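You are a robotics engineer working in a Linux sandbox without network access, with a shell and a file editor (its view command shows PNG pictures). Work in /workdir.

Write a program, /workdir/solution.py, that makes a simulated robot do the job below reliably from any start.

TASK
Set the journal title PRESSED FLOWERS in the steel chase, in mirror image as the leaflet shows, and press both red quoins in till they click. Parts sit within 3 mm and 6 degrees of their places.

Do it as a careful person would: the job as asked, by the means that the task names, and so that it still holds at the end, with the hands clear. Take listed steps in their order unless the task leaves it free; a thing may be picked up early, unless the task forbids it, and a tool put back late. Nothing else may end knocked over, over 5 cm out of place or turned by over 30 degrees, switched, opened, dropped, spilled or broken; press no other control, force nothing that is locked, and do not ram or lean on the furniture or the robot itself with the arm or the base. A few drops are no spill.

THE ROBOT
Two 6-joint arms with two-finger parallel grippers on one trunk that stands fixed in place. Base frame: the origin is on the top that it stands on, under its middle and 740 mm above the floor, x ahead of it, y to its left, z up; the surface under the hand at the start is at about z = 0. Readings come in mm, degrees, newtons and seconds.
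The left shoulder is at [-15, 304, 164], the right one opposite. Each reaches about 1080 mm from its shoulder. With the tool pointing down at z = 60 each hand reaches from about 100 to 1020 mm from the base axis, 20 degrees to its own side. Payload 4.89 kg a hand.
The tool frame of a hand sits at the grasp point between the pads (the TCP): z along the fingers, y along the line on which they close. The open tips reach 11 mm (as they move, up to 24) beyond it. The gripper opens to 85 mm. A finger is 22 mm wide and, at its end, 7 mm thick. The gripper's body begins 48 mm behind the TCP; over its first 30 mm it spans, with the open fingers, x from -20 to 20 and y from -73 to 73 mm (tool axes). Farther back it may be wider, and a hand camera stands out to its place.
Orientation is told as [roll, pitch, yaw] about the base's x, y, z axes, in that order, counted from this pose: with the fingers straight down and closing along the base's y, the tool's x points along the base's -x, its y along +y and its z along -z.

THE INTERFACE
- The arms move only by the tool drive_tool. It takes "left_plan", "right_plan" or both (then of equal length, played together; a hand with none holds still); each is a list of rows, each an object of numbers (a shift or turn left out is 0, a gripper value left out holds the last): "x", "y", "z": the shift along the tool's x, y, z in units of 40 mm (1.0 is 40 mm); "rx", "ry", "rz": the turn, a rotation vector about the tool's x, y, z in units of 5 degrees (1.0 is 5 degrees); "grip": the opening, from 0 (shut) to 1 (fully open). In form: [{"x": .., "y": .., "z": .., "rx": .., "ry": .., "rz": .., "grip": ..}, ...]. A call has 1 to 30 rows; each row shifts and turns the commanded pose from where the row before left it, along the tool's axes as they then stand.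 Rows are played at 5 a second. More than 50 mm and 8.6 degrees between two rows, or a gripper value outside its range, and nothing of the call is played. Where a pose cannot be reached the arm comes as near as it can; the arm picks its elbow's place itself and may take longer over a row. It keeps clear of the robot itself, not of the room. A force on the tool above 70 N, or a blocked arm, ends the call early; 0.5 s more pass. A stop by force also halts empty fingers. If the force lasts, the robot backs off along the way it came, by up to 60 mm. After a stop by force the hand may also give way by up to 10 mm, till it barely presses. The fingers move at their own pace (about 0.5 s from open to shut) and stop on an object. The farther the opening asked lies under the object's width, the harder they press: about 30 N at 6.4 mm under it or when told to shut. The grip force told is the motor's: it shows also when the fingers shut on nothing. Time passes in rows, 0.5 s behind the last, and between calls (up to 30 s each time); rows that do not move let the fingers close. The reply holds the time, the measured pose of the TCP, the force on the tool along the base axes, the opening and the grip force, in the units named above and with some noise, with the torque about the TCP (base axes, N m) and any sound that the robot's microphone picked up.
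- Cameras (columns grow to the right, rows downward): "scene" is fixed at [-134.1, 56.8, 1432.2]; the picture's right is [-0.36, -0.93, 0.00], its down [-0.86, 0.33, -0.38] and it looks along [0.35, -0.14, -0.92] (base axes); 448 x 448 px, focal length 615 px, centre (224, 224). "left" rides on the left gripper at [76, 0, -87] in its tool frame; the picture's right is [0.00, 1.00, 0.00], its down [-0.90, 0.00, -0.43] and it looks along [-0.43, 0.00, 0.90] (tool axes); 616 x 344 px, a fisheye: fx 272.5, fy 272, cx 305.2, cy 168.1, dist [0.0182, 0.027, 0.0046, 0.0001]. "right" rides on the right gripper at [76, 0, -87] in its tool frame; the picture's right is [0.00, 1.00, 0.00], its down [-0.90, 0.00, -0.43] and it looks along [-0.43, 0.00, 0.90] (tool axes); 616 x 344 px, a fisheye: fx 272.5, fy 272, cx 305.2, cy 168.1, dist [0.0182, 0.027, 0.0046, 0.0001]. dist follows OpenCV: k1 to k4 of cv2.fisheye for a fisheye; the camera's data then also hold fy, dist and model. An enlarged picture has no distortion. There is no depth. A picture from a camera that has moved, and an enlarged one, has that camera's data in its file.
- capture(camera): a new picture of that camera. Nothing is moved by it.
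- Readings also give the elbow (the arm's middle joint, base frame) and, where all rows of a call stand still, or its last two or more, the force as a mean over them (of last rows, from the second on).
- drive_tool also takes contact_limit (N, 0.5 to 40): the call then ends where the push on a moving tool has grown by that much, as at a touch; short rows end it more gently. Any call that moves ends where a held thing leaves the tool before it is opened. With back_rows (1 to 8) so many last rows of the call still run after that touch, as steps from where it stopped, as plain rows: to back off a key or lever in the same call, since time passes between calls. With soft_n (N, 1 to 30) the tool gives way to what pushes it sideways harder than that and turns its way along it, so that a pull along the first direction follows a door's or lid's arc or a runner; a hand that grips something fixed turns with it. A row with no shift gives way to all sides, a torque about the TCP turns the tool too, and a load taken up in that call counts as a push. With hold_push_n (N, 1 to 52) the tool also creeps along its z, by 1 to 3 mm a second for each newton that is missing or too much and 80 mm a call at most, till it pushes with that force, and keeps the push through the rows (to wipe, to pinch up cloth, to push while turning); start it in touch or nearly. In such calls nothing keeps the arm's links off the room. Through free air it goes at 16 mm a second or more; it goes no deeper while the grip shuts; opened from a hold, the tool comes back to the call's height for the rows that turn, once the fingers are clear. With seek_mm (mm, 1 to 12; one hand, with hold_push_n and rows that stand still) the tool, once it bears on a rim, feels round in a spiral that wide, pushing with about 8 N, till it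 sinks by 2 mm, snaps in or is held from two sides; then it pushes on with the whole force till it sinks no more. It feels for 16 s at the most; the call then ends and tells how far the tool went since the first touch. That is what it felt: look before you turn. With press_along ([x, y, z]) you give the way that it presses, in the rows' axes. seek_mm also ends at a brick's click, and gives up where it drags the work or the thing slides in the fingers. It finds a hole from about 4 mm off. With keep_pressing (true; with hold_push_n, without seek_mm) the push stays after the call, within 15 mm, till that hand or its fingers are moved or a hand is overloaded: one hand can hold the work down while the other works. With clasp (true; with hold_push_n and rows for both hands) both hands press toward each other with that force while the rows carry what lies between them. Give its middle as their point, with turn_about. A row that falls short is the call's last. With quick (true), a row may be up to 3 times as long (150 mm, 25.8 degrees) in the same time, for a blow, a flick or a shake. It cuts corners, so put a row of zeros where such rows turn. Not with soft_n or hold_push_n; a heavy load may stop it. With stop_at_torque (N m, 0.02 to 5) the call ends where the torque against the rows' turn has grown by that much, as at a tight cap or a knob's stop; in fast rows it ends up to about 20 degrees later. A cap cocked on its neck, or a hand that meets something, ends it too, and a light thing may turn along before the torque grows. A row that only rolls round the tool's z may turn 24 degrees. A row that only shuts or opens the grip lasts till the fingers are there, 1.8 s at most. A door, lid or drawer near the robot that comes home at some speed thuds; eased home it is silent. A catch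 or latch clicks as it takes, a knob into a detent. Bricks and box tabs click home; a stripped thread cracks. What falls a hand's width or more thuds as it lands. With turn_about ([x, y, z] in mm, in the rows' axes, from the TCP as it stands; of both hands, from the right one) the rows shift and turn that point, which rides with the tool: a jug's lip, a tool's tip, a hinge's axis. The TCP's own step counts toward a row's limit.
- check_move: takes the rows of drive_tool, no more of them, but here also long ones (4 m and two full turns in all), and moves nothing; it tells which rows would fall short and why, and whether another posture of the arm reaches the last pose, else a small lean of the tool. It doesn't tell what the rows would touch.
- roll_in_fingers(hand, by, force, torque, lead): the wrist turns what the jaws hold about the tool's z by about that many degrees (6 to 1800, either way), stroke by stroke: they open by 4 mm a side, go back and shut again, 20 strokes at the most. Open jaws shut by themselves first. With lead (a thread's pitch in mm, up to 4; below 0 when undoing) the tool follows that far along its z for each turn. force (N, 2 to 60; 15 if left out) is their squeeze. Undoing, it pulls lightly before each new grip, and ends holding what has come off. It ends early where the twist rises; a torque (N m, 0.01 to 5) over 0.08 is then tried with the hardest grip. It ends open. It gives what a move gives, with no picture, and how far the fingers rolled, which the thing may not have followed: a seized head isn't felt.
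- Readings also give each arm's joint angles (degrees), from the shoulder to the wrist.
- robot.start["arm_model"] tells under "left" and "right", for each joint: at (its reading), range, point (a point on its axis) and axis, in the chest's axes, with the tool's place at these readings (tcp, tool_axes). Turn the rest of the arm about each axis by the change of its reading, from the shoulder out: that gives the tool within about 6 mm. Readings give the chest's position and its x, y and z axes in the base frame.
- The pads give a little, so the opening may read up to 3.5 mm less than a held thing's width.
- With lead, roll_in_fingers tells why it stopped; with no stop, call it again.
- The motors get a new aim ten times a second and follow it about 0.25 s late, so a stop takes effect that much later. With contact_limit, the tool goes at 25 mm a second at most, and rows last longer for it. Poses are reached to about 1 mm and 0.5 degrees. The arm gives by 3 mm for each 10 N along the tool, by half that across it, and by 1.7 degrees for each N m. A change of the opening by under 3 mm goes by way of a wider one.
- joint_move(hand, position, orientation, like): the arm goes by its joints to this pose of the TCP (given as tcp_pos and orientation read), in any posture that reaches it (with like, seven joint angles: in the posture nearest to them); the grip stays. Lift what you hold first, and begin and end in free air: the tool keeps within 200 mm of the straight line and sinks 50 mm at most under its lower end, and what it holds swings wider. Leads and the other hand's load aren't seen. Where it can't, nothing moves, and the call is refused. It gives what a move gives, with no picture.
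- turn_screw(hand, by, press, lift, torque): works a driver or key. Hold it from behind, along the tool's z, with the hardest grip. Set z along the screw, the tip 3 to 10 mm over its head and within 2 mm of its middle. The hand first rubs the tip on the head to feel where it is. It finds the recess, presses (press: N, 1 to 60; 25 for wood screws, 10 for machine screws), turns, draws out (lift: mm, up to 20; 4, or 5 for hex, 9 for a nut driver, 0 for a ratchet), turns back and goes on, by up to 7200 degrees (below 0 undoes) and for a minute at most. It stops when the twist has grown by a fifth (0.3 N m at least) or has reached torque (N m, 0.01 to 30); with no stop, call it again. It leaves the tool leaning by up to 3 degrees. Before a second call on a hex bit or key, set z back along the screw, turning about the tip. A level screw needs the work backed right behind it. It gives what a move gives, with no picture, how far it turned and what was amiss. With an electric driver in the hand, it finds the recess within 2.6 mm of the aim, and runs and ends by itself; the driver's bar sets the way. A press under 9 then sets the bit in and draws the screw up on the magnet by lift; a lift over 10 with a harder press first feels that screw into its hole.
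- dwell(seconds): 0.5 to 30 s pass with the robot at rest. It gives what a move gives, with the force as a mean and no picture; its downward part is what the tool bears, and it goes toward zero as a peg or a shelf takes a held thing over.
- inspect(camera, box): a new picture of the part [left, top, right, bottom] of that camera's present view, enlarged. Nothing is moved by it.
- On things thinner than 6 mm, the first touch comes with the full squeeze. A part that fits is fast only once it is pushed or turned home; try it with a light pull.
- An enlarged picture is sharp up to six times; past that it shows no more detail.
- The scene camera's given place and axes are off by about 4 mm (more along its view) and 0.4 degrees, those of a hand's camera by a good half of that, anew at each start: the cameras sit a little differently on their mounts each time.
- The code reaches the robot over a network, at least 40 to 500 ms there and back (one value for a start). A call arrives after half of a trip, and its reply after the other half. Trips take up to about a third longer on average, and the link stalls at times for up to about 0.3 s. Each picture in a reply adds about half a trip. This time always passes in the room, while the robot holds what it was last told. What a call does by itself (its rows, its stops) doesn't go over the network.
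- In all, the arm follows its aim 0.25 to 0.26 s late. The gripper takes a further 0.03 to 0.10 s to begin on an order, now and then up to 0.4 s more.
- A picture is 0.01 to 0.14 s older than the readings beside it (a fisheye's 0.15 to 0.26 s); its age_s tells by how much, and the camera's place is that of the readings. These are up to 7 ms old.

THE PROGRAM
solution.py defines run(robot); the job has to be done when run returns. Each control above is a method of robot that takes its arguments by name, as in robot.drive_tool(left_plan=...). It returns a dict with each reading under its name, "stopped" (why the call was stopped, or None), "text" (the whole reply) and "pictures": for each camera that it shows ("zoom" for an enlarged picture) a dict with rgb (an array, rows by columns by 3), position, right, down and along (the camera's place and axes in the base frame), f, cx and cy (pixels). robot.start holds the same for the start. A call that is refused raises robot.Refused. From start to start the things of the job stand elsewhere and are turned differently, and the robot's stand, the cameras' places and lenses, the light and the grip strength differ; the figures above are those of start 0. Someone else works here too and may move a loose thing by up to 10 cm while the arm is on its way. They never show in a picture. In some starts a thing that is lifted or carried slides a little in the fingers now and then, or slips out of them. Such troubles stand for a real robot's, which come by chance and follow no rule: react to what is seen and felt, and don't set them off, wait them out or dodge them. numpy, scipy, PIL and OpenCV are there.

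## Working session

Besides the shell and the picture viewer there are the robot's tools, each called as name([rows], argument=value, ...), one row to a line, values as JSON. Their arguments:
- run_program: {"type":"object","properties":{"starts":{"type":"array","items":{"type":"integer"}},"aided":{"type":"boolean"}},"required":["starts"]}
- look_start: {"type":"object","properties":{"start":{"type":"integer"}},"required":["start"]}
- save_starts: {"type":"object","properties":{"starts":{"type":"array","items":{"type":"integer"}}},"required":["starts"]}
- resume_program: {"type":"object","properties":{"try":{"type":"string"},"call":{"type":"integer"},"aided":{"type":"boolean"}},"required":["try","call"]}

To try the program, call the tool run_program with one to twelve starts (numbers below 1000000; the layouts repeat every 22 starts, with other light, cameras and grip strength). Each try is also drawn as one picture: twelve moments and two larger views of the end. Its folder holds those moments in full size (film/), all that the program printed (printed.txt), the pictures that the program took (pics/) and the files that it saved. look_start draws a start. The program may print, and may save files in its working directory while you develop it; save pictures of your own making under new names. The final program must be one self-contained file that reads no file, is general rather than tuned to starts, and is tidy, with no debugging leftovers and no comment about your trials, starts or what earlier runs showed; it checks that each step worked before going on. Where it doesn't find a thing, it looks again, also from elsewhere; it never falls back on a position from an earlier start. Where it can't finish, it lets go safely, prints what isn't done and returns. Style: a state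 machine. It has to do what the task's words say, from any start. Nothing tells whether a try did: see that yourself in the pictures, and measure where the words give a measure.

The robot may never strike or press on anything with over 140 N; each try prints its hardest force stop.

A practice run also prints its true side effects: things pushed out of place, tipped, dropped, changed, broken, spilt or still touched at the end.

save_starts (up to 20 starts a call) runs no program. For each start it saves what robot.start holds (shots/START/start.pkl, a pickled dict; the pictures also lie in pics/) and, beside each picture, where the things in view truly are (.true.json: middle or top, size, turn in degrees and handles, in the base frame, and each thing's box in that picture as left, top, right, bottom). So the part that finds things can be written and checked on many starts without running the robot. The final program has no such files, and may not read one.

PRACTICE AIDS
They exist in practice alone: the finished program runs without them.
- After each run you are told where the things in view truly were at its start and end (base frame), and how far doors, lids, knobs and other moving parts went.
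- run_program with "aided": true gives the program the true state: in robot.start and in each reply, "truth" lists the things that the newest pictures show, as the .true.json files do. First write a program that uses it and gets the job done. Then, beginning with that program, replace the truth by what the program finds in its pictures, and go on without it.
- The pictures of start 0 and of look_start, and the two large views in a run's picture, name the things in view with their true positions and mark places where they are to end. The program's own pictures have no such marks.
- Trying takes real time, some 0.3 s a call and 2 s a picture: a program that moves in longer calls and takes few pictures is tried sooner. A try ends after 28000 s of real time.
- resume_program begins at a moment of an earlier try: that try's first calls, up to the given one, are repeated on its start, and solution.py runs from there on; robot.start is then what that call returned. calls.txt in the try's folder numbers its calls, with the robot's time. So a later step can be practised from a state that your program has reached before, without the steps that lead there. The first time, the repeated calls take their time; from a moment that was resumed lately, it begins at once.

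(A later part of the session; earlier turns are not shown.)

```bash
cd /workdir && cat src/30_vision.py
```

```text
# --------------------------------------------------------------------------- pictures


class View:
    """An enlarged picture of a hand's camera, and how that hand stood."""

    def __init__(self, picture, arm):
        self.arm, self.tool = arm, Frame.tool(arm.pose)
        given = Frame(np.c_[picture["right"], picture["down"], picture["along"]], picture["position"])
        self.lens = self.tool.inverse() @ given
        self.focal, self.centre = picture["f"], np.array([picture["cx"], picture["cy"]])
        self.logs = np.log(cv2.GaussianBlur(picture["rgb"].astype(np.float32), (0, 0), 0.7) + 4)
        self.free = np.ones(self.logs.shape[:2], np.uint8)
        balls = hand_balls(arm.opening)
        for side in (-1, 1):
            finger = balls[(side * balls[:, 1] > 0) & (balls[:, 2] > -40)]
            ends = [finger[:, :3] + finger[:, 3:] * way for way in np.vstack([np.eye(3), -np.eye(3)])]
            self.cover(self.tool(np.vstack(ends)))

    @property
    def camera(self):
        return self.tool @ self.arm.mount @ self.lens

    def cover(self, corners):
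        """Marks what lies behind a convex body as unseen."""
        cv2.fillConvexPoly(self.free, cv2.convexHull(self.project(corners).astype(np.int32)), 0)

    def project(self, points):
        local = self.camera.inverse()(points)
        return self.centre + self.focal * local[..., :2] / np.maximum(local[..., 2:], 1)

    def scale(self, point):
        """Pixels to the mm at this point."""
        return self.focal / max(self.camera.inverse()(point)[2], 1)

    def at_height(self, points, z):
        """Where the rays to these points cross a level plane."""
        rays = points - self.camera.origin
        return self.camera.origin + rays * (z - self.camera.origin[2]) / rays[..., 2:]

    def read(self, pixels):
        """The logs of the colours at a grid of pixels, and whether each is seen."""
        pixels = pixels.astype(np.float32)
        return (cv2.remap(self.logs, pixels, None, cv2.INTER_LINEAR, borderMode=cv2.BORDER_REPLICATE),
                cv2.remap(self.free, pixels, None, cv2.INTER_NEAREST) > 0)

    def sees(self, points):
        return self.read(self.project(points)[None])[1].all()

    def flattened(self, plane, half, step=1.0):
        """The picture on a grid round the plane's origin; columns go with its x, rows with its y."""
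        x, y = np.meshgrid(*(step * np.arange(-round(h / step), round(h / step) + 1) for h in half))
        return self.read(self.project(plane(np.dstack([x, y, 0 * x]))))


def box_corners(size):
    return np.array(list(itertools.product(*[(-s / 2, s / 2) for s in size])))


def body(kind):
    """The corners of a part or the leaflet in its own frame."""
    if kind == "leaflet":
        return (box_corners((LEAFLET_LENGTH, LEAFLET_WIDTH, 1)) + (LEAFLET_LENGTH / 2, 0, 0)) @ turn("y", LEAFLET_SLOPE)
    corners = box_corners(SIZES[kind])
    if kind == "quoin":
        foot = corners[corners[:, 2] < 0]
        return np.vstack([corners[corners[:, 2] > 0], foot + (0, 0, QUOIN_TAPER),
                          foot - np.sign(foot) * QUOIN_FOOT])
    return corners


@functools.lru_cache(maxsize=None)
def marks(kind):
    """The outlines on top of a letter or the chase, each with the tint inside it."""
    if kind == "chase":
        long, wide, top = CHASE_SIZE / (2, 2, 1)
        loops = [("chase", rectangle(-long, long, -wide, wide))]
        loops += [("quoin", [(-81, y), (-90, y + 6), (-90, y - 6)]) for y, _ in ROWS]
        return [(np.array(TINTS[tint]), np.c_[loop, np.full(len(loop), top)]) for tint, loop in loops]
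    loops = [np.array([p.split(",") for p in text.split()], float) / 10 for text in GLYPHS[kind].split("/")]
    return [(np.array(TINTS["ink"]) * (-1 if i else 1), np.c_[loop, np.full(len(loop), SIZES[kind][2] / 2)])
            for i, loop in enumerate(loops)]


def outlines(kind, frame, view):
    """The closed lines by which a thing is measured: its marks, else its silhouette."""
    if kind in GLYPHS or kind == "chase":
        return marks(kind)
    corners = body(kind)
    hull = cv2.convexHull(view.project(frame(corners)).astype(np.float32), returnPoints=False)[:, 0]
    return [(np.array(TINTS[kind]), corners[hull])]


class Trace:
    """The edges of a thing as one picture shows them, sought within reach (mm) of where it is thought to be."""

    def __init__(self, kind, frame, view, reach, held=False):
        self.view, self.scale = view, view.scale(frame.origin)
        self.spacing = 0.7 if kind in SIZES else 2.5
        points, across, tints = [], [], []
        for tint, loop in outlines(kind, frame, view):
            corners = view.project(frame(loop))
            sides = np.roll(corners, -1, 0) - corners
            lengths = np.linalg.norm(np.roll(loop, -1, 0) - loop, axis=1)
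            at = np.arange(self.spacing / 2, lengths.sum(), self.spacing)
            side = np.searchsorted(np.cumsum(lengths), at)
            share = 1 - (np.cumsum(lengths)[side] - at) / lengths[side]
            inward = np.sign(cv2.contourArea(corners.astype(np.float32), oriented=True)) * np.array([-1, 1])
            points.append(loop[side] + share[:, None] * (np.roll(loop, -1, 0) - loop)[side])
            across.append(unit(sides[side] + 1e-9)[:, ::-1] * inward)
            tints.append(np.tile(tint, (len(at), 1)))
        points, across, tints = np.vstack(points), np.vstack(across), np.vstack(tints)

        blur = max(0.15 * self.scale, 0.8 if kind in GLYPHS else 1.2)
        span = max(reach * self.scale, 1.5)
        offsets = blur / 2 * np.arange(-math.ceil(2 * span / blur) - 5, math.ceil(2 * span / blur) + 6)
        pixels = view.project(frame(points))
        colours, seen = 0, np.ones(len(points), bool)
        for aside in (-0.35, 0, 0.35):
            start = pixels + aside * self.spacing * self.scale * across[:, ::-1] * (1, -1)
            logs, free = view.read(start[:, None] + offsets[:, None] * across[:, None])
            colours, seen = colours + np.exp(logs), seen & (held | free.all(1))
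        # The plain colours tell best where a blurred edge lies; their logs tell it from a shadow.
        plain, logs = (6 * (ndimage.gaussian_filter1d(values, 2, axis=1, order=1) * tints[:, None]).sum(2)
                       for values in (colours / colours.mean(1, keepdims=True), np.log(colours)))
        rises = np.minimum(plain, 1.6 * logs)
        peak = (rises * (np.abs(offsets) <= span) * np.exp(-0.5 * (offsets / span) ** 2)).argmax(1)
        rows, peak = np.arange(len(peak)), np.clip(peak, 1, len(offsets) - 2)
        before, rise, after = rises[rows, peak - 1], rises[rows, peak], rises[rows, peak + 1]
        offset = offsets[peak] + blur / 2 * np.clip((after - before) / (4 * rise - 2 * (after + before) + 1e-9), -1, 1)
        if kind in SIZES and kind not in GLYPHS:
            offset -= self.scale * (EDGE_LOSS_HELD if held else EDGE_LOSS)
        found = seen & (rise > 0.18)
        self.sought = seen.sum()
        self.points, self.across = points[found], across[found]
        self.pixels = (pixels + offset[:, None] * across)[found]

    def misses(self, frame):
        return ((self.view.project(frame(self.points)) - self.pixels) * self.across).sum(1) / self.scale

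    def support(self, frame):
        """The share of the sought outline that the picture bears out."""
        return np.exp(-(self.misses(frame) / math.hypot(0.25, 0.7 / self.scale)) ** 2).sum() / max(self.sought, 1)


LEVEL = (20, 20, 0, 0, 0, 1)      # how far a thing may be off, as shifts (mm) and turns (radians), if it lies flat


def adjust(misses, doubts, reach):
    """The step that makes the misses least, with the doubts as its expected size; it keeps to 0 where they are 0."""
    spread = np.diag(np.asarray(doubts, float))[np.flatnonzero(doubts)]
    steps = np.zeros(len(spread))
    for _ in range(3):
        now = misses(steps @ spread)
        slopes = np.array([misses((steps + d) @ spread) - now for d in 1e-4 * np.eye(len(steps))]).T / 1e-4
        weighted = slopes.T / (1 + (3 * now / reach) ** 2)
        steps -= np.linalg.solve(weighted @ slopes + np.eye(len(steps)), weighted @ now + steps)
    return steps @ spread


def fit(kind, frame, views, reaches=(2.5, 1.2, 0.7), doubts=LEVEL, hand=None):
    """The thing's frame that agrees best with the pictures, and the share of its outline that they bear out.

    For a thing that is held, hand is the tool's frame, and the doubts are along its axes.
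    """
    axes = np.kron(np.eye(2), hand.axes if hand else np.eye(3))
    for reach in reaches:
        traces = [Trace(kind, frame, view, reach, held=bool(hand)) for view in views]
        step = adjust(lambda step: np.concatenate([t.misses(frame.nudged(axes @ step)) for t in traces]), doubts, reach)
        frame = frame.nudged(axes @ step)
    return frame, sum(t.support(frame) * t.sought for t in traces) / max(sum(t.sought for t in traces), 40)


def stamp(areas, yaw, half, step=1.0):
    """A filter that gives the weighted sum of the means over these areas (weight, loops), turned by yaw."""
    size, total = 2 * round(half / step) + 1, 0
    for weight, loops in areas:
        fine = np.zeros((4 * size, 4 * size), np.uint8)
        turned = [np.asarray(loop, float)[:, :2] @ turn("z", yaw)[:2, :2].T for loop in loops]
        cv2.fillPoly(fine, [np.round(16 * (4 * loop / step + 2 * size - 0.5)).astype(np.int32) for loop in turned],
                     255, shift=4)
        coarse = cv2.resize(fine, (size, size), interpolation=cv2.INTER_AREA).astype(np.float32)
        total = total + weight * coarse / coarse.sum()
    return total.astype(np.float32)


def rectangle(x0, x1, y0, y1):
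    return [(x0, y0), (x1, y0), (x1, y1), (x0, y1)]


# --------------------------------------------------------------------------- the chase and the leaflet


def table_colour(views):
    """The logs of the green table's colour, as this camera gives them."""
    logs = np.vstack([view.logs[::4, ::4][view.free[::4, ::4] > 0] for view in views])
    grey = logs @ TINTS["chase"]
    return np.median(logs[(grey < np.percentile(grey, 45)) & (grey > np.percentile(grey, 10))], axis=0)


def mosaic(views, centre, half, step):
    """The mean of the pictures on a level plane, less the table's colour."""
    total, count = 0, 0
    for view in views:
        logs, seen = view.flattened(Frame.flat(*centre, 0), half, step)
        total, count = total + (logs - view.arm.table) * seen[..., None], count + seen
    return total / np.maximum(count, 1)[..., None]


def best_place(layers, centre, yaws, half, step):
    """The level frame where the stamps of the layers (picture, areas) respond most."""
    best = (-np.inf, None)
    for yaw in yaws:
        response = sum(cv2.filter2D(picture.astype(np.float32), -1, stamp(areas, yaw, half, step),
                                    borderType=cv2.BORDER_CONSTANT) for picture, areas in layers)
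        _, top, _, at = cv2.minMaxLoc(response)
        if top > best[0]:
            best = (top, Frame.flat(*(centre[:2] + step * (np.array(at) - np.array(response.shape[::-1]) // 2)), 0, yaw))
    return best[1]


def find_chase(views):
    centre, (long, wide) = np.array([280.0, 0.0, CHASE_SIZE[2]]), CHASE_SIZE[:2] / 2
    picture = mosaic(views, centre, (260, 360), 3)
    plate = rectangle(-long, long, -wide, wide)
    rim = [rectangle(-long - 12, long + 12, -wide - 12, wide + 12), plate]
    redness = np.clip(picture @ TINTS["quoin"], 0, 0.6)
    layers = [(np.clip(picture @ TINTS["chase"], 0, 1), [(1, [plate]), (-1, rim)]),
              (redness, [(1, [rectangle(-90, -64, y - 6, y + 6) for y, _ in ROWS]), (-1, [plate])])]
    return fit("chase", best_place(layers, centre, range(0, 360, 4), 126, 3), views, (8, 4, 3))


def find_leaflet(views):
    centre, wide = np.array([470.0, 0.0, 0.0]), LEAFLET_WIDTH / 2
    picture = mosaic(views, centre, (120, 520), 3)
    paper = np.clip(np.minimum(picture @ TINTS["leaflet"] * 2, picture @ TINTS["chase"] * 2), 0, 1)
    areas = [(1, [rectangle(3, 24, -wide, wide)]), (-0.8, [rectangle(-20, -3, -wide, wide)]),
             (-0.2, [rectangle(3, 24, wide + 15, wide + 45), rectangle(3, 24, -wide - 45, -wide - 15)])]
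    frame = best_place([(paper, areas)], centre, np.arange(-20, 20.1, 1), 260, 3)
    return fit("leaflet", frame, views, (10, 5, 3))


def calibrate(arm, chase, views):
    """Finds how the arm's camera really sits, from pictures of the chase from several sides; gives the chase too."""
    doubts = np.r_[LEVEL, (1.0,) * 3, (0.002,) * 3]
    for reach in (5, 2.5, 1.2, 0.8):
        traces = [Trace("chase", chase, view, reach) for view in views]

        def misses(step):
            arm.mount = Frame(np.eye(3), CAMERA_PLACE).nudged(step[6:]) @ Frame(np.eye(3), -CAMERA_PLACE)
            return np.concatenate([trace.misses(chase.nudged(step[:6])) for trace in traces])

        step = adjust(misses, doubts, reach)
        misses(step)
        chase = chase.nudged(step[:6])
    return fit("chase", chase, views[-3:], (1.2,))
```

```bash
cd /workdir && cat src/35_parts.py
```

```text
# --------------------------------------------------------------------------- the parts


class Part:
    """A letter, spacer or quoin as last seen; a "block" is a letter whose face hasn't been read."""

    def __init__(self, kind, frame, support=1.0, scale=0.0):
        self.kind, self.frame, self.support = kind, frame, support
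        self.close = scale > 3.2        # seen from near enough to be grasped
        self.sides_seen = None          # from how many sides it was examined, if it was

    @property
    def corners(self):
        return self.frame(body(self.kind))

    @property
    def upright(self):
        return self.frame.axes[2, 2] > 0.95

    @property
    def trust(self):
        return self.support + 0.5 * (self.kind != "block") + 0.3 * self.close + 0.5 * bool(self.sides_seen)

    def box(self, margin):
        return Box(self.frame, SIZES[self.kind], margin)

    def distance(self, point):
        return np.linalg.norm(self.frame.origin[:2] - point[:2])

    def fills(self, slot):
        return self.distance(slot.frame.origin) < 2 and abs(wrap(self.frame.yaw - slot.frame.yaw)) < 4


def resting(kind, frame, view, floor):
    """The frame, moved along the camera's ray till the part stands on the floor at this height."""
    return Frame(frame.axes, view.at_height(frame.origin, floor - (body(kind) @ frame.axes[2]).min()))


def fit_resting(kind, frame, view, floors):
    """Fits a part that stands on one of these floors."""
    fits = [fit(kind, resting(kind, frame, view, floors[0]), [view])]
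    for floor in floors[1:]:
        fits.append(fit(kind, resting(kind, fits[0][0], view, floor), [view], (1.5, 0.7)))
    return Part(kind, *max(fits, key=lambda found: found[1]), view.scale(frame.origin))


@functools.lru_cache(maxsize=None)
def letter_stamps():
    """For each letter and each 10 degrees, a filter that gives how much lighter the wood is than the ink."""
    stamps = []
    for letter in GLYPHS:
        ink, half = [loop for _, loop in marks(letter)], SIZES[letter][0] / 2 - 0.5
        areas = [(1, [rectangle(-half, half, -11.5, 11.5)] + ink), (-1, ink)]
        stamps.append([stamp(areas, yaw, 17).ravel() for yaw in range(0, 360, 10)])
    return np.array(stamps)


def likely_letters(view, face):
    """The letters, with their frames, that may be printed near the origin of this plane."""
    logs, _ = view.flattened(face, (25, 25))
    windows = np.lib.stride_tricks.sliding_window_view(logs[..., 0], (35, 35)).reshape(17 * 17, -1)
    contrast = letter_stamps() @ np.ascontiguousarray(windows.T)
    found = []
    for letter, table in zip(GLYPHS, contrast):
        best = table.max(1).argmax()
        for near in (best, best + 18):
            yaws = np.arange(near - 1, near + 2) % 36
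            yaw, row, column = np.unravel_index(table[yaws].argmax(), (3, 17, 17))
            place = Frame.flat(column - 8, row - 8, -SIZES[letter][2] / 2, 10 * yaws[yaw])
            found.append((table[yaws].max(), letter, face @ place))
    found.sort(key=lambda entry: -entry[0])
    return [(letter, frame) for value, letter, frame in found[:5] if value > max(0.3, 0.8 * found[0][0])]


def likeness(part, view):
    """The correlation between the picture and the letter's face with a little of its dark surround."""
    size, ink = SIZES[part.kind], [loop for _, loop in marks(part.kind)]
    logs, _ = view.flattened(part.frame @ Frame.flat(0, 0, size[2] / 2, 0), (13, 13), 0.5)
    face = stamp([(1, [rectangle(-size[0] / 2, size[0] / 2, -DEPTH / 2, DEPTH / 2)] + ink)], 0, 13, 0.5)
    return np.corrcoef(np.exp(logs[..., 0]).ravel(), cv2.GaussianBlur(face, (0, 0), 1).ravel())[0, 1]


def read_letter(view, point, floors):
    likely = likely_letters(view, Frame.flat(*point, 0))
    parts = [fit_resting(letter, frame, view, floors) for letter, frame in likely]
    for part in parts:
        part.support = (part.support + likeness(part, view)) / 2
    return max((part for part in parts if part.support > 0.6), key=lambda part: part.support, default=None)


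def read_side(block, view):
    """The letter on an upright face of a block that has fallen over, if the picture shows one."""
    parts = []
    for axis in np.vstack([np.eye(3), -np.eye(3)]):
        out, middle = block.frame.axes @ axis, block.frame(axis * SIZES["block"] / 2)
        if abs(out[2]) < 0.5 and out @ unit(view.camera.origin - middle) > 0.25:
            for letter, frame in likely_letters(view, Frame(np.c_[np.cross(Z, out), Z, out], middle)):
                square = np.round(block.frame.axes.T @ frame.axes)
                if np.abs(square).sum() == 3:
                    floor = block.corners[:, 2].min()
                    parts.append(fit_resting(letter, Frame(block.frame.axes @ square, frame.origin), view, [floor]))
    return max((part for part in parts if part.support > 0.7), key=lambda part: part.support + likeness(part, view),
               default=None)


def find_in_hand(kind, frame, view):
    """A held part, which may have slid or swung in the fingers since it had this frame."""
    doubts, found = (3, 1, 3, 0, 0.2, 0.02), []
    for along, down in ((0, 0), (0, 4), (0, -4), (4, 0), (-4, 0), (0, 8)):
        start = Frame(frame.axes, frame.origin + view.tool.axes @ (along, 0, down))
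        found.append(Part(kind, *fit(kind, start, [view], (3, 2, 1.2, 0.7), doubts, view.tool)))
        if found[-1].support > 0.8:
            break
    return max(found, key=lambda part: part.support)


def find_in_slot(slot, view):
    """The part that stands in this slot or a little short of it, if the picture shows one."""
    if slot.kind == "quoin":
        logs, _ = view.flattened(slot.frame @ Frame.flat(0, 0, SIZES["quoin"][2] / 2 + 2, 0), SIZES["quoin"][:2] / 2 - 2)
        return slot if np.percentile((logs - view.arm.table) @ (1, -1.5, 0.5), 20) > 0.33 else None
    fits = [fit(slot.kind, slot.frame @ Frame.flat(-short, 0, 0, 0), [view]) for short in (0, 3, 6)]
    part = Part(slot.kind, *max(fits, key=lambda found: found[1]), view.scale(slot.frame.origin))
    return part if part.support > (0.65 if slot.kind in GLYPHS else 0.38) else None


def match_blob(kind, view, points, floors):
    """The part, standing or lying, whose silhouette covers these points of a level plane."""
    ways = turn("z", np.arange(0, 360, 15)[:, None])[:, :2, 0]
    reaches, middle, parts = (points[:, :2] @ ways.T).max(0), Frame.flat(*points.mean(0), 0), []
    rests = [np.eye(3), turn("y", 90), turn("x", 90)]
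    if kind == "quoin" and view.scale(middle.origin) > 3:
        rests += [turn("y", -90), turn("x", -90), turn("x", 180)]
    for rest in rests:
        guesses = []
        for yaw in range(0, 180, 10):
            frame = resting(kind, Frame(turn("z", yaw) @ rest, middle.origin), view, floors[0])
            over = reaches - (view.at_height(frame(body(kind)), middle.origin[2])[:, :2] @ ways.T).max(0)
            shift = 2 * over @ ways / len(ways)
            guesses.append((np.std(over - ways @ shift), Frame(frame.axes, frame.origin + np.r_[shift, 0])))
        parts.append(fit_resting(kind, min(guesses, key=lambda guess: guess[0])[1], view, floors))
    return max(parts, key=lambda part: part.support + 0.08 * part.upright)


def colour_masks(logs):
    """Where a picture, less the table's colour, has the colour of each kind of part."""
    red, yellow = logs[..., 0] - logs[..., 1], logs[..., 1] - logs[..., 2]
    return {"quoin": (red > 0.5) & (yellow < 0.25),
            "narrow spacer": (yellow > 0.4) & (yellow > 1.35 * red),
            "wide spacer": (logs @ TINTS["wide spacer"] > 0.5) & (yellow < -0.15),
            "block": (red > 0.12) & (red < 0.6) & (yellow > 0.1) & (yellow < 0.6)}


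def disc(diameter):
    return cv2.getStructuringElement(cv2.MORPH_ELLIPSE, (diameter, diameter))


def find_parts(view, floors_at):
    """The parts that a picture shows whole; floors_at tells at what heights a part may stand at a point."""
    camera = view.camera
    plane = Frame.flat(*view.at_height(camera((0, 0, 100)), 25), 0)
    half = round(min(480 / view.scale(plane.origin), 300))
    logs, seen = view.flattened(plane, (half, half))
    logs = logs - view.arm.table
    masks, parts = colour_masks(cv2.GaussianBlur(logs, (0, 0), 0.7)), []

    def points_of(mask):
        return plane(np.c_[columns - half, rows - half, 0 * rows])

    def take(part):
        if part and view.sees(part.corners) and all(other.distance(part.frame.origin) > 9 for other in parts):
            parts.append(part)
            outline = view.at_height(part.corners, plane.origin[2])[:, :2] - plane.origin[:2] + half
            taken = cv2.fillConvexPoly(np.zeros(seen.shape, np.uint8), cv2.convexHull(outline.astype(np.int32)), 1)
            seen[cv2.dilate(taken, disc(5)) > 0] = False

    ink = cv2.morphologyEx(logs[..., 0].astype(np.float32), cv2.MORPH_BLACKHAT, disc(7))
    warm = cv2.dilate(((logs[..., 0] - logs[..., 2] > 0.1) & (logs[..., 0] > -0.3)).astype(np.uint8), disc(5))
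    inky = cv2.GaussianBlur(np.clip(ink - 0.15, 0, 0.6) * warm * seen, (0, 0), 5)
    for point in points_of((inky == ndimage.maximum_filter(inky, 11)) & (inky > 0.06)):
        if floors_at(point) and all(part.distance(point) > 9 for part in parts):
            take(read_letter(view, point, floors_at(point)))
    for kind, mask in masks.items():
        mask = cv2.morphologyEx((mask & seen).astype(np.uint8), cv2.MORPH_CLOSE, disc(3))
        count, labels = cv2.connectedComponents(cv2.morphologyEx(mask, cv2.MORPH_OPEN, disc(11 if kind == "block" else 7)))
        for label in range(1, count):
            points = points_of(labels == label)
            if 150 < len(points) < 1500 and floors_at(points.mean(0)):
                part = match_blob(kind, view, points, floors_at(points.mean(0)))
                take(part if part.support > (0.25 if kind == "block" else 0.4) else None)
    return parts
```

```bash
cd /workdir && cat src/40_bench.py
```

```text
# --------------------------------------------------------------------------- the bench


def slots():
    """What goes where in the chase, in the leaflet's order."""
    for y, kinds in ROWS:
        end = POCKET_END
        for kind in kinds:
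            yield kind, Frame.flat(end - SIZES[kind][0] / 2, y, POCKET_FLOOR + SIZES[kind][2] / 2, 0)
            end -= SIZES[kind][0]
    for y, _ in ROWS:
        yield "quoin", Frame.flat((end - POCKET_END) / 2, y, POCKET_FLOOR + SIZES["quoin"][2] / 2, 0)


SLOTS = list(slots())


class Bench:
    """What is known of the things on the table."""

    def __init__(self):
        self.chase, self.leaflet = None, None
        self.loose, self.filled, self.bare_spots = [], 0, []

    def slot(self, index):
        return Part(SLOTS[index][0], self.chase @ SLOTS[index][1])

    def chase_box(self, margin):
        return Box(self.chase @ Frame.flat(0, 0, CHASE_SIZE[2] / 2, 0), CHASE_SIZE, margin)

    def room(self, height):
        """The mast, the leaflet, bounds short of the walls, and a floor at this height."""
        leaflet, width = (self.leaflet, LEAFLET_WIDTH) if self.leaflet else (Frame.flat(425, 0, 0, 0), 900)
        board = leaflet @ Frame(turn("y", -LEAFLET_SLOPE), (0, 0, 0)) @ Frame.flat(LEAFLET_LENGTH / 2, 0, -70, 0)
        return [Box(Frame.flat(0, 0, height - 100, 0), (4000, 4000, 200), 0), Box(board, (LEAFLET_LENGTH, width, 140), 8),
                Box(Frame.flat(-18, 0, 107, 0), (190, 60, 30), 8), Box(Frame.flat(770, 0, 0, 0), (200, 4000, 3000), 0),
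                *(Box(Frame.flat(0, y, 0, 0), (4000, 200, 3000), 0) for y in (-920, 920)),
                *(Box(Frame.flat(0, 0, 45, yaw), (100, 42, 90), 4) for yaw in (0, 45, 90, 135))]

    def for_travel(self):
        return self.room(36)

    def for_work(self, without=None):
        """All that the hand must keep clear of when it goes down to a part."""
        return (self.room(1.5) + [self.chase_box(0.7)] + [self.slot(i).box(0.2) for i in range(self.filled)]
                + [part.box(3) for part in self.loose if part is not without])

    def floors_at(self, point):
        """The heights at which a part may stand there."""
        if abs(point[1]) > 640 or not -110 < point[0] < 680:
            return ()
        if self.chase_box(0).distance(np.r_[point[:2], 1]) < 0:
            return POCKET_FLOOR, CHASE_SIZE[2]
        return 0.0, TRAY_FLOOR

    def is_loose(self, part, view):
        """Whether this is neither a part that is already set nor a red mark of the chase."""
        if any(self.slot(i).distance(part.frame.origin) < 7 for i in range(self.filled)):
            return False
        x, y, _ = self.chase.inverse()(view.at_height(part.frame.origin, POCKET_FLOOR + 3))
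        return not (part.kind == "quoin" and -100 < x < -55 and abs(abs(y) - ROWS[0][0]) < 14)

    def parts_in(self, view):
        view.cover(self.leaflet(body("leaflet")))
        return [part for part in find_parts(view, self.floors_at) if self.is_loose(part, view)]

    def note(self, parts):
        """Takes in parts that were just seen, unless a better sight of the same is at hand."""
        for part in sorted(parts, key=lambda part: part.trust):
            near = [old for old in self.loose if old.distance(part.frame.origin) < 13]
            if not any(old.trust > part.trust + 0.2 and old.distance(part.frame.origin) < 7 for old in near):
                self.loose = [old for old in self.loose if old not in near] + [part]

    def renew(self, part, view):
        """Takes in a picture of a part's place; gives what lies there now."""
        seen = self.parts_in(view)
        if all(other.distance(part.frame.origin) > 13 for other in seen):
            self.forget(part)
        self.note(seen)
        return min((other for other in self.loose if other.distance(part.frame.origin) <= 13),
                   key=lambda other: other.distance(part.frame.origin), default=None)

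    def forget(self, part):
        self.loose = [other for other in self.loose if other is not part]

    def doubtful(self):
        """Parts that may be something else than they seemed from afar, the likeliest first."""
        needed = [kind for kind, _ in SLOTS[self.filled:]]
        kinds = [part.kind for part in self.loose]
        return sorted((part for part in self.loose if part.sides_seen is None and (
            part.kind == "block" or not part.close and kinds.count(part.kind) > needed.count(part.kind) + (part.kind in "BT"))),
            key=lambda part: -part.support - (part.kind == "block"))

    def map_bare_table(self, views):
        centre = np.array([290.0, 0.0, 0.0])
        picture = mosaic(views, centre, (200, 400), 2)
        coloured = (np.abs(picture @ (1, -1, 0)) > 0.14) | (picture[..., 0] == 0)
        rows, columns = np.nonzero(ndimage.distance_transform_edt(np.pad(~coloured, 1))[1:-1:10, 1:-1:10] > 11)
        self.bare_spots = list(centre + np.c_[20 * columns - 200, 20 * rows - 400, 0 * rows])

    def free_spots(self, part):
        """Places on the bare table with room round them, the roomiest and handiest first."""
        others = [other for other in self.loose if other is not part]

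        def room(spot):
            return min([other.distance(spot) - 20 for other in others] + [self.chase_box(0).distance(spot),
                       -self.leaflet.inverse()(spot)[0] - 30, np.hypot(*spot[:2]) - 140, 70])

        spots = []
        for spot in sorted(self.bare_spots, key=lambda spot: part.distance(spot) - 8 * room(spot)):
            if room(spot) > 25 and part.distance(spot) > 20 and all(np.linalg.norm(spot - s) > 45 for s in spots):
                spots.append(spot)
        return spots[:12]


# --------------------------------------------------------------------------- grasps

RISE = 42.0             # how high parts are lifted
TIPS_ABOVE_FOOT = 12.0  # so that the tips stay above the chase when the part is down in it
PADS_BEHIND = 2.5       # so that the pads stay off the part that was set before
PRESS_FROM = 10.0       # how far above a seated quoin's top the tips begin to feel for it
PLAY = 3.0              # how far short of its place a letter or spacer goes down


def grip_frame(closing, back, tips, width):
    """The tool in a part's frame: closing along one way, coming from another, the middle of its tips at a point."""
    return Frame(np.c_[np.cross(back, closing), closing, -back], tips + tip_reach(width) * back)


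def twins(part):
    """The part's frames that look alike."""
    return [part.frame @ Frame.flat(0, 0, 0, yaw) for yaw in ((0,) if part.kind in GLYPHS and part.kind != "O" else (0, 180))]


def setting_grips(kind):
    width, _, height = SIZES[kind]
    tips = np.array([min(0, width / 2 - PAD_HALF_WIDTH - PADS_BEHIND), 0, TIPS_ABOVE_FOOT - height / 2])
    return [grip_frame(way, Z, tips, DEPTH) for way in (Y, -Y)]


def shifting_grips(part):
    """Grips to take a part elsewhere, each with the part's axis that is then up; first those that right it."""
    up, size = np.round(part.frame.axes[2]), SIZES[part.kind]
    sides = [axis for axis in np.vstack([np.eye(3), -np.eye(3)]) if axis @ up == 0]
    if part.kind == "block":
        better = sides if part.sides_seen == 4 else []
    else:
        better = sides if up[2] < 0 else [] if up[2] > 0 else [Z, -Z] if "spacer" in part.kind else [Z]
    ways = [(new_up, way * np.cross(up, new_up), new_up, lean)
            for lean in (45, 35, 55, 25, 65) for new_up in better for way in (1, -1)]
    ways += [(up, closing, np.cross(closing, up), lean) for lean in (0, 12, -12, 24, -24, 34, -34, 44, -44) for closing in sides]
    for new_up, closing, toward, lean in ways:
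        back, tips = math.cos(math.radians(lean)) * up + math.sin(math.radians(lean)) * toward, np.zeros(3)
        for axis in (up, new_up):
            corner = tips @ axis + np.abs(axis) @ size / 2 - PAD_HALF_WIDTH * abs(np.cross(back, closing) @ axis)
            tips = tips + axis * max(0, 3 - corner)
        yield grip_frame(closing, back, tips, np.abs(closing) @ size), new_up


def entrance(arm, tool, openings, obstacles, load, rise=RISE):
    """The arm's pose for this frame of the tool, and one above it with a clear way between them; or None."""
    pose = arm.unwound(pose_of(tool.origin, tool.axes))
    if all(arm.clearance(pose, obstacles, opening) >= 0 for opening in openings):
        for way, carried in ((Z, None), (-tool.axes[:, 2], load)):
            above = shifted(pose, way * rise / way[2])
            if arm.clearance(np.linspace(pose, above, 7)[1:], obstacles, max(openings), carried) >= 0:
                return pose, above
    return None


class Plan:
    """How an arm takes a part, and where to: its slot, or else a spot of the table to take it anew from."""

    def __init__(self, bench, arm, part, frame, grip, name):
        self.arm, self.part, self.grip, self.name = arm, part, grip, name
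        self.width = np.abs(grip.axes[:, 1]) @ SIZES[part.kind]
        self.pick, self.put, self.spot = None, None, None
        obstacles = bench.for_work(part)
        for play in ((18,) if part.kind == "block" else (12, 9, 6)):
            self.opening = self.width + play
            self.pick = entrance(arm, frame @ grip, (self.opening, self.width), obstacles, self.load)
            if self.pick:
                break

    @property
    def load(self):
        return self.grip.inverse()(body(self.part.kind))

    def aim_at_slot(self, bench):
        tool = bench.slot(bench.filled).frame @ Frame.flat(0 if self.part.kind == "quoin" else -PLAY, 0, 0, 0) @ self.grip
        self.spot = None
        self.put = entrance(self.arm, tool, (DEPTH + 8, DEPTH), bench.for_work(self.part), self.load, RISE - POCKET_FLOOR)
        return self.put

    def aim_at_table(self, bench, up):
        """Chooses a spot where the part, put down with this axis up, is easy to take again."""
        kind, obstacles = self.part.kind, bench.for_work(self.part)
        closing = np.round(self.grip.axes[:, 1])
        rest, height = np.array([np.cross(closing, up), closing, up]), np.abs(up) @ SIZES[kind] / 2
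        start = self.pick[0][5]
        for spot in bench.free_spots(self.part):
            for yaw in sorted(range(0, 360, 30), key=lambda yaw: abs(wrap(yaw - start))):
                self.spot = Frame(turn("z", yaw) @ rest, spot + height * Z)
                self.put = entrance(self.arm, self.spot @ self.grip, (self.width + 10, self.width), obstacles, self.load)
                if self.put and (up[2] < 1 or kind == "block" or any(
                        next(setting_plans(bench, arm, Part(kind, self.spot)), None) for arm in (self.arm, self.arm.other))):
                    return self.put
        return None


def setting_plans(bench, arm, part):
    """The ways in which this arm can take an upright part straight to the next slot."""
    for frame in twins(part):
        for i, grip in enumerate(setting_grips(part.kind)):
            tool = frame @ grip
            plan = Plan(bench, arm, part, frame, grip, (arm.name, i, *np.round(tool.axes[:2, 0]).tolist()))
            if plan.pick and plan.aim_at_slot(bench):
                yield plan


def shifting_plans(bench, arms, part):
    """The ways to take a part to a spot of the table."""
    for grip, up in shifting_grips(part):
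        for arm in arms:
            tool = part.frame @ grip
            plan = Plan(bench, arm, part, part.frame, grip, (arm.name, *np.round(tool.axes[:2, ::2] * 2).ravel().tolist()))
            if plan.pick and plan.aim_at_table(bench, up):
                yield plan


def pressing_ways(bench, arms, quoin):
    """The arms that can set their shut fingers over a quoin, each with its pose there and one above."""
    width, _, height = SIZES["quoin"]
    tips = np.array([width / 2 - PAD_HALF_WIDTH - 1, 0, height / 2 + PRESS_FROM])
    for arm in arms:
        ways = [entrance(arm, quoin.frame @ grip_frame(way, Z, tips, 0), (0,), bench.for_work(), None, 20) for way in (Y, -Y)]
        for way in sorted(filter(None, ways), key=lambda way: abs(way[0][5] - arm.pose[5])):
            yield arm, way
```

```bash
cd /workdir && cat src/50_job.py
```

```text
# --------------------------------------------------------------------------- the job

SURVEY = ((490, 130, 280), (490, 380, 280), (360, 370, 220), (350, 110, 220), (200, 140, 220))    # for the left hand
SEARCH = [(x, side * y) for side in (1, -1) for x, y in ((110, 130), (300, 100), (440, 120), (500, 420), (260, 420), (120, 300))]


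class Stuck(Exception):
    """The job can't go on."""


def pose_looking(point, distance, yaw, slant):
    """The tool's pose from which its camera sees a point, slant degrees from straight above."""
    pitch = 15 - slant
    ray = turn("z", yaw) @ turn("y", -slant) @ -Z
    return np.r_[point - distance * ray - axes_of((0, 0, 0, 0, pitch, yaw)) @ CAMERA_PLACE, 0, pitch, yaw]


class Job:
    """The state machine. Each state is a method that does one step, checks it, and returns the next state."""

    def __init__(self, robot):
        self.robot, self.bench = robot, Bench()
        self.arms = [Arm(robot, "left"), Arm(robot, "right")]
        self.arms[0].other, self.arms[1].other = self.arms[::-1]
        self.arm = self.arms[0]         # the arm at work; the other one waits
        self.views, self.plan, self.part = [], None, None
        self.failed, self.vantages, self.efforts, self.pressed = set(), None, {}, 0

    def run(self):
        state = self.rise
        try:
            while state:
                state = state()
        except (Stuck, self.robot.Refused) as reason:
            self.give_up(reason)

    # ----- helpers

    def spend(self, step, most):
        """Counts an attempt at a step, for the part that is due."""
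        key = step, self.bench.filled, self.pressed
        self.efforts[key] = self.efforts.get(key, 0) + 1
        if self.efforts[key] > most:
            raise Stuck(f"too many attempts to {step}")

    def use(self, arm):
        """Makes this arm the one at work, once the other is out of its way."""
        if arm.other.stance is not arm.other.park or arm is not self.arm:
            if not any(self.travel(arm.other, arm.other.park) for _ in range(2)):
                raise Stuck(f"the {arm.other.name} arm can't make way")
            arm.other.stance = arm.other.park
        self.arm = arm

    def travel(self, arm, goal, opening=None, load=None):
        """Takes the tool to a pose by a clear route; tells whether it got there."""
        goal, obstacles = arm.unwound(goal), self.bench.for_travel()
        width = max(arm.opening, opening or 0)
        for path in itertools.islice(arm.routes(arm.pose, goal, obstacles, width, load), 4):
            if arm.allows(path):
                return not arm.follow(path[1:], opening=opening) and arm.settle(goal, 3)
        return False

    def nearest_first(self, point):
        return sorted(self.arms, key=lambda arm: self.effort(arm, point))

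    def effort(self, arm, point):
        return abs(np.linalg.norm(point[:2] - arm.base[:2]) - 400) + 220 * (arm is not self.arm)

    def look_at(self, point, radius, distance, ways, arms=None):
        """A picture of a point from the first of these ways (yaw, slant) that an arm can take; or None."""
        for arm in arms or self.nearest_first(point):
            for yaw, slant in ways:
                pose = arm.unwound(pose_looking(point, distance, yaw, slant))
                if arm.clearance(pose, self.bench.for_travel(), 60) >= 0:
                    self.use(arm)
                    if self.travel(arm, pose, 60):
                        return arm.look(point, radius)
        return None

    def overlook(self, point, yaw=0):
        """A wide picture of the table round a point."""
        ways = [(yaw + more, slant) for slant in (0, 15, 30) for more in (0, 90, -90, 180)]
        return self.look_at(np.r_[point[:2], 10], 190, 290, ways)

    def miss(self, point):
        """Has the next search begin round this point."""
        self.vantages = [(point, 0), (point, 120)] + [(xy, yaw) for yaw in (0, 100) for xy in SEARCH]

    def holds(self):
        return abs(self.arm.opening - self.plan.width) < (8 if self.plan.part.kind == "block" else 3.5)

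    # ----- getting to know the table

    def rise(self):
        for arm in self.arms:
            arm.follow([np.r_[arm.pose[:2], max(arm.pose[2], 320), arm.pose[3:]]], contact_limit=15)
            arm.stance = arm.pose
        return self.survey

    def survey(self):
        """Pictures of the whole table; finds the chase and the leaflet in them."""
        self.spend("find the chase and the leaflet", 4)
        again, self.views = len(self.views) > 0, []
        for arm in (self.arm, self.arm.other):
            self.use(arm)
            for x, y, z in SURVEY:
                if self.travel(arm, np.array([x, arm.side * y, z + 25 * again, 0, 13, -20 * arm.side * again]), FULL_OPENING):
                    self.views.append(arm.look(Frame.tool(arm.pose)(CAMERA_PLACE + (-57, 0, 295)), 180))
            own = [view for view in self.views if view.arm is arm]
            if not own:
                raise Stuck(f"the {arm.name} arm can't look over the table")
            arm.table = table_colour(own)
        (chase, chase_support), (leaflet, leaflet_support) = find_chase(self.views), find_leaflet(self.views)
        if chase_support < 0.08 or leaflet_support < 0.08:
            return self.survey
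        self.bench.chase, self.bench.leaflet = chase, leaflet
        return self.calibrate

    def calibrate(self):
        """Sets each camera right by the chase, then finds the parts in the survey's pictures."""
        bench = self.bench
        for arm in (self.arm, self.arm.other):
            centre, views = bench.chase(CHASE_SIZE * Z), []
            for yaw in (-90, 0, 90):
                ways = [(arm.side * yaw + more, slant) for more in (0, 25, -25) for slant in (0, 15, 28)]
                views.append(self.look_at(centre, 112, 185, ways, [arm]))
            views = [view for view in views if view]
            if len(views) < 2:
                return self.survey
            bench.chase, support = calibrate(arm, bench.chase, [view for view in self.views if view.arm is arm] + views)
            if support < 0.45:
                return self.survey
        bench.leaflet = fit("leaflet", bench.leaflet, self.views, (4, 2))[0]
        bench.map_bare_table(self.views)
        bench.loose = []
        bench.note([part for view in self.views for part in bench.parts_in(view)])
        self.miss(bench.chase.origin)
        return self.choose

    # ----- finding the next part

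    def plans(self, parts):
        """The ways to bring one of these parts nearer to its slot that haven't failed, the easiest first."""
        bench = self.bench
        direct = [plan for part in parts if part.upright and part.kind != "block"
                  for arm in self.arms for plan in setting_plans(bench, arm, part)]
        direct.sort(key=lambda plan: self.effort(plan.arm, plan.pick[0]) + 0.5 * abs(plan.pick[0][5] - plan.put[0][5])
                    + 0.3 * abs(plan.pick[0][5] - plan.arm.pose[5]) - 10 * plan.opening)
        shifts = (plan for part in sorted(parts, key=lambda part: not part.upright)
                  for plan in shifting_plans(bench, self.nearest_first(part.frame.origin), part))
        return (plan for plan in itertools.chain(direct, shifts) if self.key(plan) not in self.failed)

    @staticmethod
    def key(plan):
        return plan.name, *np.round(plan.part.frame.origin[:2] / 30).tolist()

    def choose(self):
        bench = self.bench
        if bench.filled == len(SLOTS):
            return self.press
        kind = SLOTS[bench.filled][0]
        self.spend(f"find a way to the {kind}", 70)
        parts = [part for part in bench.loose if part.kind == kind]
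        self.plan = next(self.plans([part for part in parts if part.upright or part.sides_seen]), None)
        if self.plan:
            return self.approach
        unsure = [part for part in parts if part.sides_seen is None] + bench.doubtful()
        if unsure:
            self.part = unsure[0]
            return self.examine
        unread = [part for part in bench.loose if part.kind == "block" and part.close and part.support > 0.5]
        self.plan = next(self.plans(unread), None) if kind in GLYPHS else None
        return self.approach if self.plan else self.search

    def search(self):
        """Looks again, from the next place that is left."""
        if not self.vantages:
            raise Stuck(f"found no {SLOTS[self.bench.filled][0]} within reach")
        view = self.overlook(*self.vantages.pop(0))
        if view:
            self.bench.note(self.bench.parts_in(view))
        return self.choose

    def examine(self):
        """Looks at a part closely, side by side, till it is clear what it is and how it lies."""
        bench, part, sides = self.bench, self.part, 0
        edge = heading(min(part.frame.axes.T, key=lambda axis: abs(axis[2])))
        for yaw in edge + np.array([0, 180, 90, 270]):
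            ways = [(yaw + more, slant) for slant in (42, 32, 24) for more in (0, 25, -25)]
            view = self.look_at(part.frame.origin, 45, 155, ways)
            if view:
                sides, before = sides + 1, part
                part = bench.renew(part, view)
                if part is None:
                    self.miss(before.frame.origin)
                    return self.choose
                letter = read_side(part, view) if part.kind == "block" else None
                if letter:
                    bench.forget(part)
                    bench.note([letter])
                    part = letter
                if part.kind != "block":
                    break
        part.sides_seen = sides
        return self.choose

    def approach(self):
        """Goes above the part and measures it there."""
        plan, bench = self.plan, self.bench
        self.use(plan.arm)
        if not self.travel(plan.arm, plan.pick[1], plan.opening):
            self.failed.add(self.key(plan))
            return self.choose
        part = bench.renew(plan.part, plan.arm.look(plan.part.frame.origin, 58))
        if part is None:
            self.miss(plan.part.frame.origin)
            return self.search
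        if part.kind != plan.part.kind:
            return self.choose
        if not part.close:
            self.failed.add(self.key(plan))
            return self.choose
        self.part = part
        return self.line_up

    def line_up(self):
        """Plans the grasp anew for the part as it was just measured."""
        self.plan = next(self.plans([self.part]), None)
        if self.plan is None:
            return self.choose
        if self.plan.arm is self.arm and np.abs(self.plan.pick[1] - self.arm.pose).max() < 13:
            return self.pick
        self.spend("reach the part", 12)
        return self.approach

    # ----- moving it

    def pick(self):
        plan, arm = self.plan, self.arm
        self.spend("grasp the part", 10)
        pose, above = plan.pick
        arm.follow([above], opening=plan.opening)
        if arm.follow([pose], step=5, contact_limit=6):
            short = np.linalg.norm(arm.pose[:3] - pose[:3])
            arm.follow([shifted(arm.pose, 2 * Z)])
            if short > 3:
                arm.follow([above])
                self.failed.add(self.key(plan))
                return self.choose
        else:
            arm.settle(pose, 0.8)
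        plan.grip = (Frame.tool(pose) @ plan.grip.inverse()).inverse() @ Frame.tool(arm.pose)
        arm.grip(0)
        self.bench.forget(plan.part)
        if not self.holds():
            arm.grip(plan.opening)
            arm.follow([above])
            return self.lose
        return self.lose if arm.follow([above], step=20) or not self.holds() else self.carry

    def lose(self):
        """The part isn't in the hand: looks for it, beginning here."""
        self.arm.grip(40)
        self.miss(self.arm.pose[:3])
        return self.search

    def carry(self):
        plan, arm = self.plan, self.arm
        self.spend("carry the part", 12)
        arrived = self.travel(arm, plan.put[1], load=plan.load)
        if not self.holds():
            return self.lose
        if not arrived:
            return self.carry if arm.stopped else self.divert
        expected = Frame.tool(arm.pose) @ plan.grip.inverse()
        if plan.part.upright and plan.part.kind != "block":
            held = find_in_hand(plan.part.kind, expected, arm.look(expected.origin, 30))
            if held.support > 0.45:
                plan.grip = held.frame.inverse() @ Frame.tool(arm.pose)
            elif not plan.spot:
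                return self.divert
        return self.put_down if plan.spot else self.aim

    def divert(self):
        """The part can't go where it was meant to as it is held: takes it to a spot of the table."""
        self.spend("put the part down", 4)
        self.failed.add(self.key(self.plan))
        if not self.plan.aim_at_table(self.bench, np.round(self.plan.part.frame.axes[2])):
            raise Stuck("no place to put the part down")
        return self.carry

    def put_down(self):
        plan, arm = self.plan, self.arm
        tool = plan.spot @ plan.grip
        pose = arm.unwound(pose_of(tool.origin, tool.axes))
        above = shifted(pose, plan.put[1][:3] - plan.put[0][:3])
        arm.follow([above])
        if not arm.follow([shifted(pose, 4 * Z)], step=4, contact_limit=4):
            arm.follow([shifted(pose, -4 * Z)], step=1, contact_limit=3)
        if not self.holds():
            arm.follow([above])
            return self.lose
        arm.follow([shifted(arm.pose, 0.5 * Z)])
        arm.grip(plan.width + 10)
        arm.follow([above], step=20)
        if self.bench.renew(Part(plan.part.kind, plan.spot), arm.look(plan.spot.origin, 58)) is None:
            return self.lose
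        return self.choose

    # ----- setting it

    def aim(self):
        """Measures the chase from above the slot."""
        plan, arm, bench = self.plan, self.arm, self.bench
        view = arm.look(Frame.tool(arm.pose)((45, 0, 60)), 125)
        view.cover(Frame.tool(arm.pose)(plan.load))
        chase, support = fit("chase", bench.chase, [view], (4, 2, 1))
        if support < 0.4:
            return self.refind_chase
        bench.chase = chase
        return self.lower if plan.aim_at_slot(bench) else self.divert

    def refind_chase(self):
        self.spend("find the chase again", 3)
        arm, bench = self.arm, self.bench
        if self.travel(arm, np.r_[arm.pose[:2], 200, 0, 0, arm.pose[5]], load=self.plan.load):
            view = arm.look(bench.chase.origin, 260)
            chase, support = find_chase([view])
            if support > 0.4:
                bench.chase = chase
        if not self.holds():
            return self.lose
        return self.carry if self.plan.aim_at_slot(bench) else self.divert

    def lower(self):
        """Takes the part down into the pocket; where it meets the rim, the hand feels for the way in."""
        arm, (pose, above) = self.arm, self.plan.put
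        self.spend("lower the part into the chase", 8)
        arm.follow([above])
        if not arm.follow([shifted(pose, 14 * Z)], step=5, contact_limit=6):
            arm.settle(shifted(pose, 14 * Z), 0.9)
            arm.follow([shifted(pose, -2 * Z)], step=2, contact_limit=5)
            if self.holds() and 5 < arm.pose[2] - pose[2] < 12:
                arm.drive([{}, {}], hold_push_n=7, seek_mm=3)
        if not self.holds():
            return self.release
        if arm.pose[2] - pose[2] > 5:
            arm.follow([above])
            return self.carry
        return self.release if self.plan.part.kind == "quoin" else self.close_up

    def close_up(self):
        """Slides the part along the row up to the one before."""
        arm, along = self.arm, self.bench.chase.axes[:, 0]
        arm.follow([shifted(arm.pose, 0.8 * Z)])
        way = (self.plan.put[0][:3] - arm.pose[:3]) @ along + PLAY + 0.5
        arm.follow([shifted(arm.pose, way * along)], step=0.8, contact_limit=10)
        return self.release

    def release(self):
        self.arm.grip(DEPTH + 8)
        self.arm.follow([np.r_[self.arm.pose[:2], self.plan.put[1][2:]]], step=15)
        return self.verify

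    def verify(self):
        """Sees whether the part stands in its slot."""
        bench, slot = self.bench, self.bench.slot(self.bench.filled)
        view = self.arm.look(slot.frame.origin, 45)
        self.part = find_in_slot(slot, view)
        if self.part is None:
            bench.note(bench.parts_in(view))
            self.miss(slot.frame.origin)
            return self.choose
        if not self.part.fills(slot):
            bench.note([self.part])
            return self.line_up
        bench.loose = [part for part in bench.loose if slot.distance(part.frame.origin) > 7]
        bench.filled += 1
        self.failed = set()
        self.miss(bench.chase.origin)
        return self.choose

    # ----- locking up

    def press(self):
        """Presses the next quoin down with the shut fingers till it clicks."""
        bench = self.bench
        self.spend("press the quoin home", 4)
        quoin = bench.slot(len(SLOTS) - len(ROWS) + self.pressed)
        for arm, (pose, above) in pressing_ways(bench, self.nearest_first(quoin.frame.origin), quoin):
            self.use(arm)
            if self.travel(arm, above, 0):
                break
        else:
            raise Stuck("can't reach the quoin")
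        arm.follow([pose], step=5, contact_limit=5)
        arm.settle(pose, 0.9)
        arm.follow([shifted(pose, -(PRESS_FROM + 1) * Z)], step=1.5, contact_limit=3)
        print("      touch", arm.pose[2] - pose[2] + PRESS_FROM)
        for force in (10, 20, 30, 45):
            arm.drive([{}] * 8, hold_push_n=force)
            print("      push", force, arm.pose[2] - pose[2] + PRESS_FROM, arm.force, [l for l in arm.text.split("\n") if not l.startswith(("left", "right", "chest", "time"))])
            if "click" in arm.text:
                break
        arm.follow([pose])
        arm.follow([shifted(pose, -(PRESS_FROM + 3) * Z)], step=1.5, contact_limit=3)
        print("      touch", arm.pose[2] - pose[2] + PRESS_FROM)
        arm.follow([above])
        self.pressed += 1
        return self.press if self.pressed < len(ROWS) else self.review

    def review(self):
        """Looks over the locked chase, and takes the hands away."""
        bench = self.bench
        ways = [(bench.chase.yaw + more, slant) for slant in (0, 15, 28) for more in (90, -90, 0, 180)]
        view = self.look_at(bench.chase(CHASE_SIZE * Z), 112, 185, ways)
        bench.chase = fit("chase", bench.chase, [view])[0]
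        for i in range(len(SLOTS)):
            slot = bench.slot(i)
            part = find_in_slot(slot, view)
            print("      ", slot.kind, part and (round(part.support, 2), (slot.frame.inverse() @ part.frame).origin))
        self.travel(self.arm, self.arm.park)

    def give_up(self, reason):
        print("Not done:", reason)


def run(robot):
    Job(robot).run()
```

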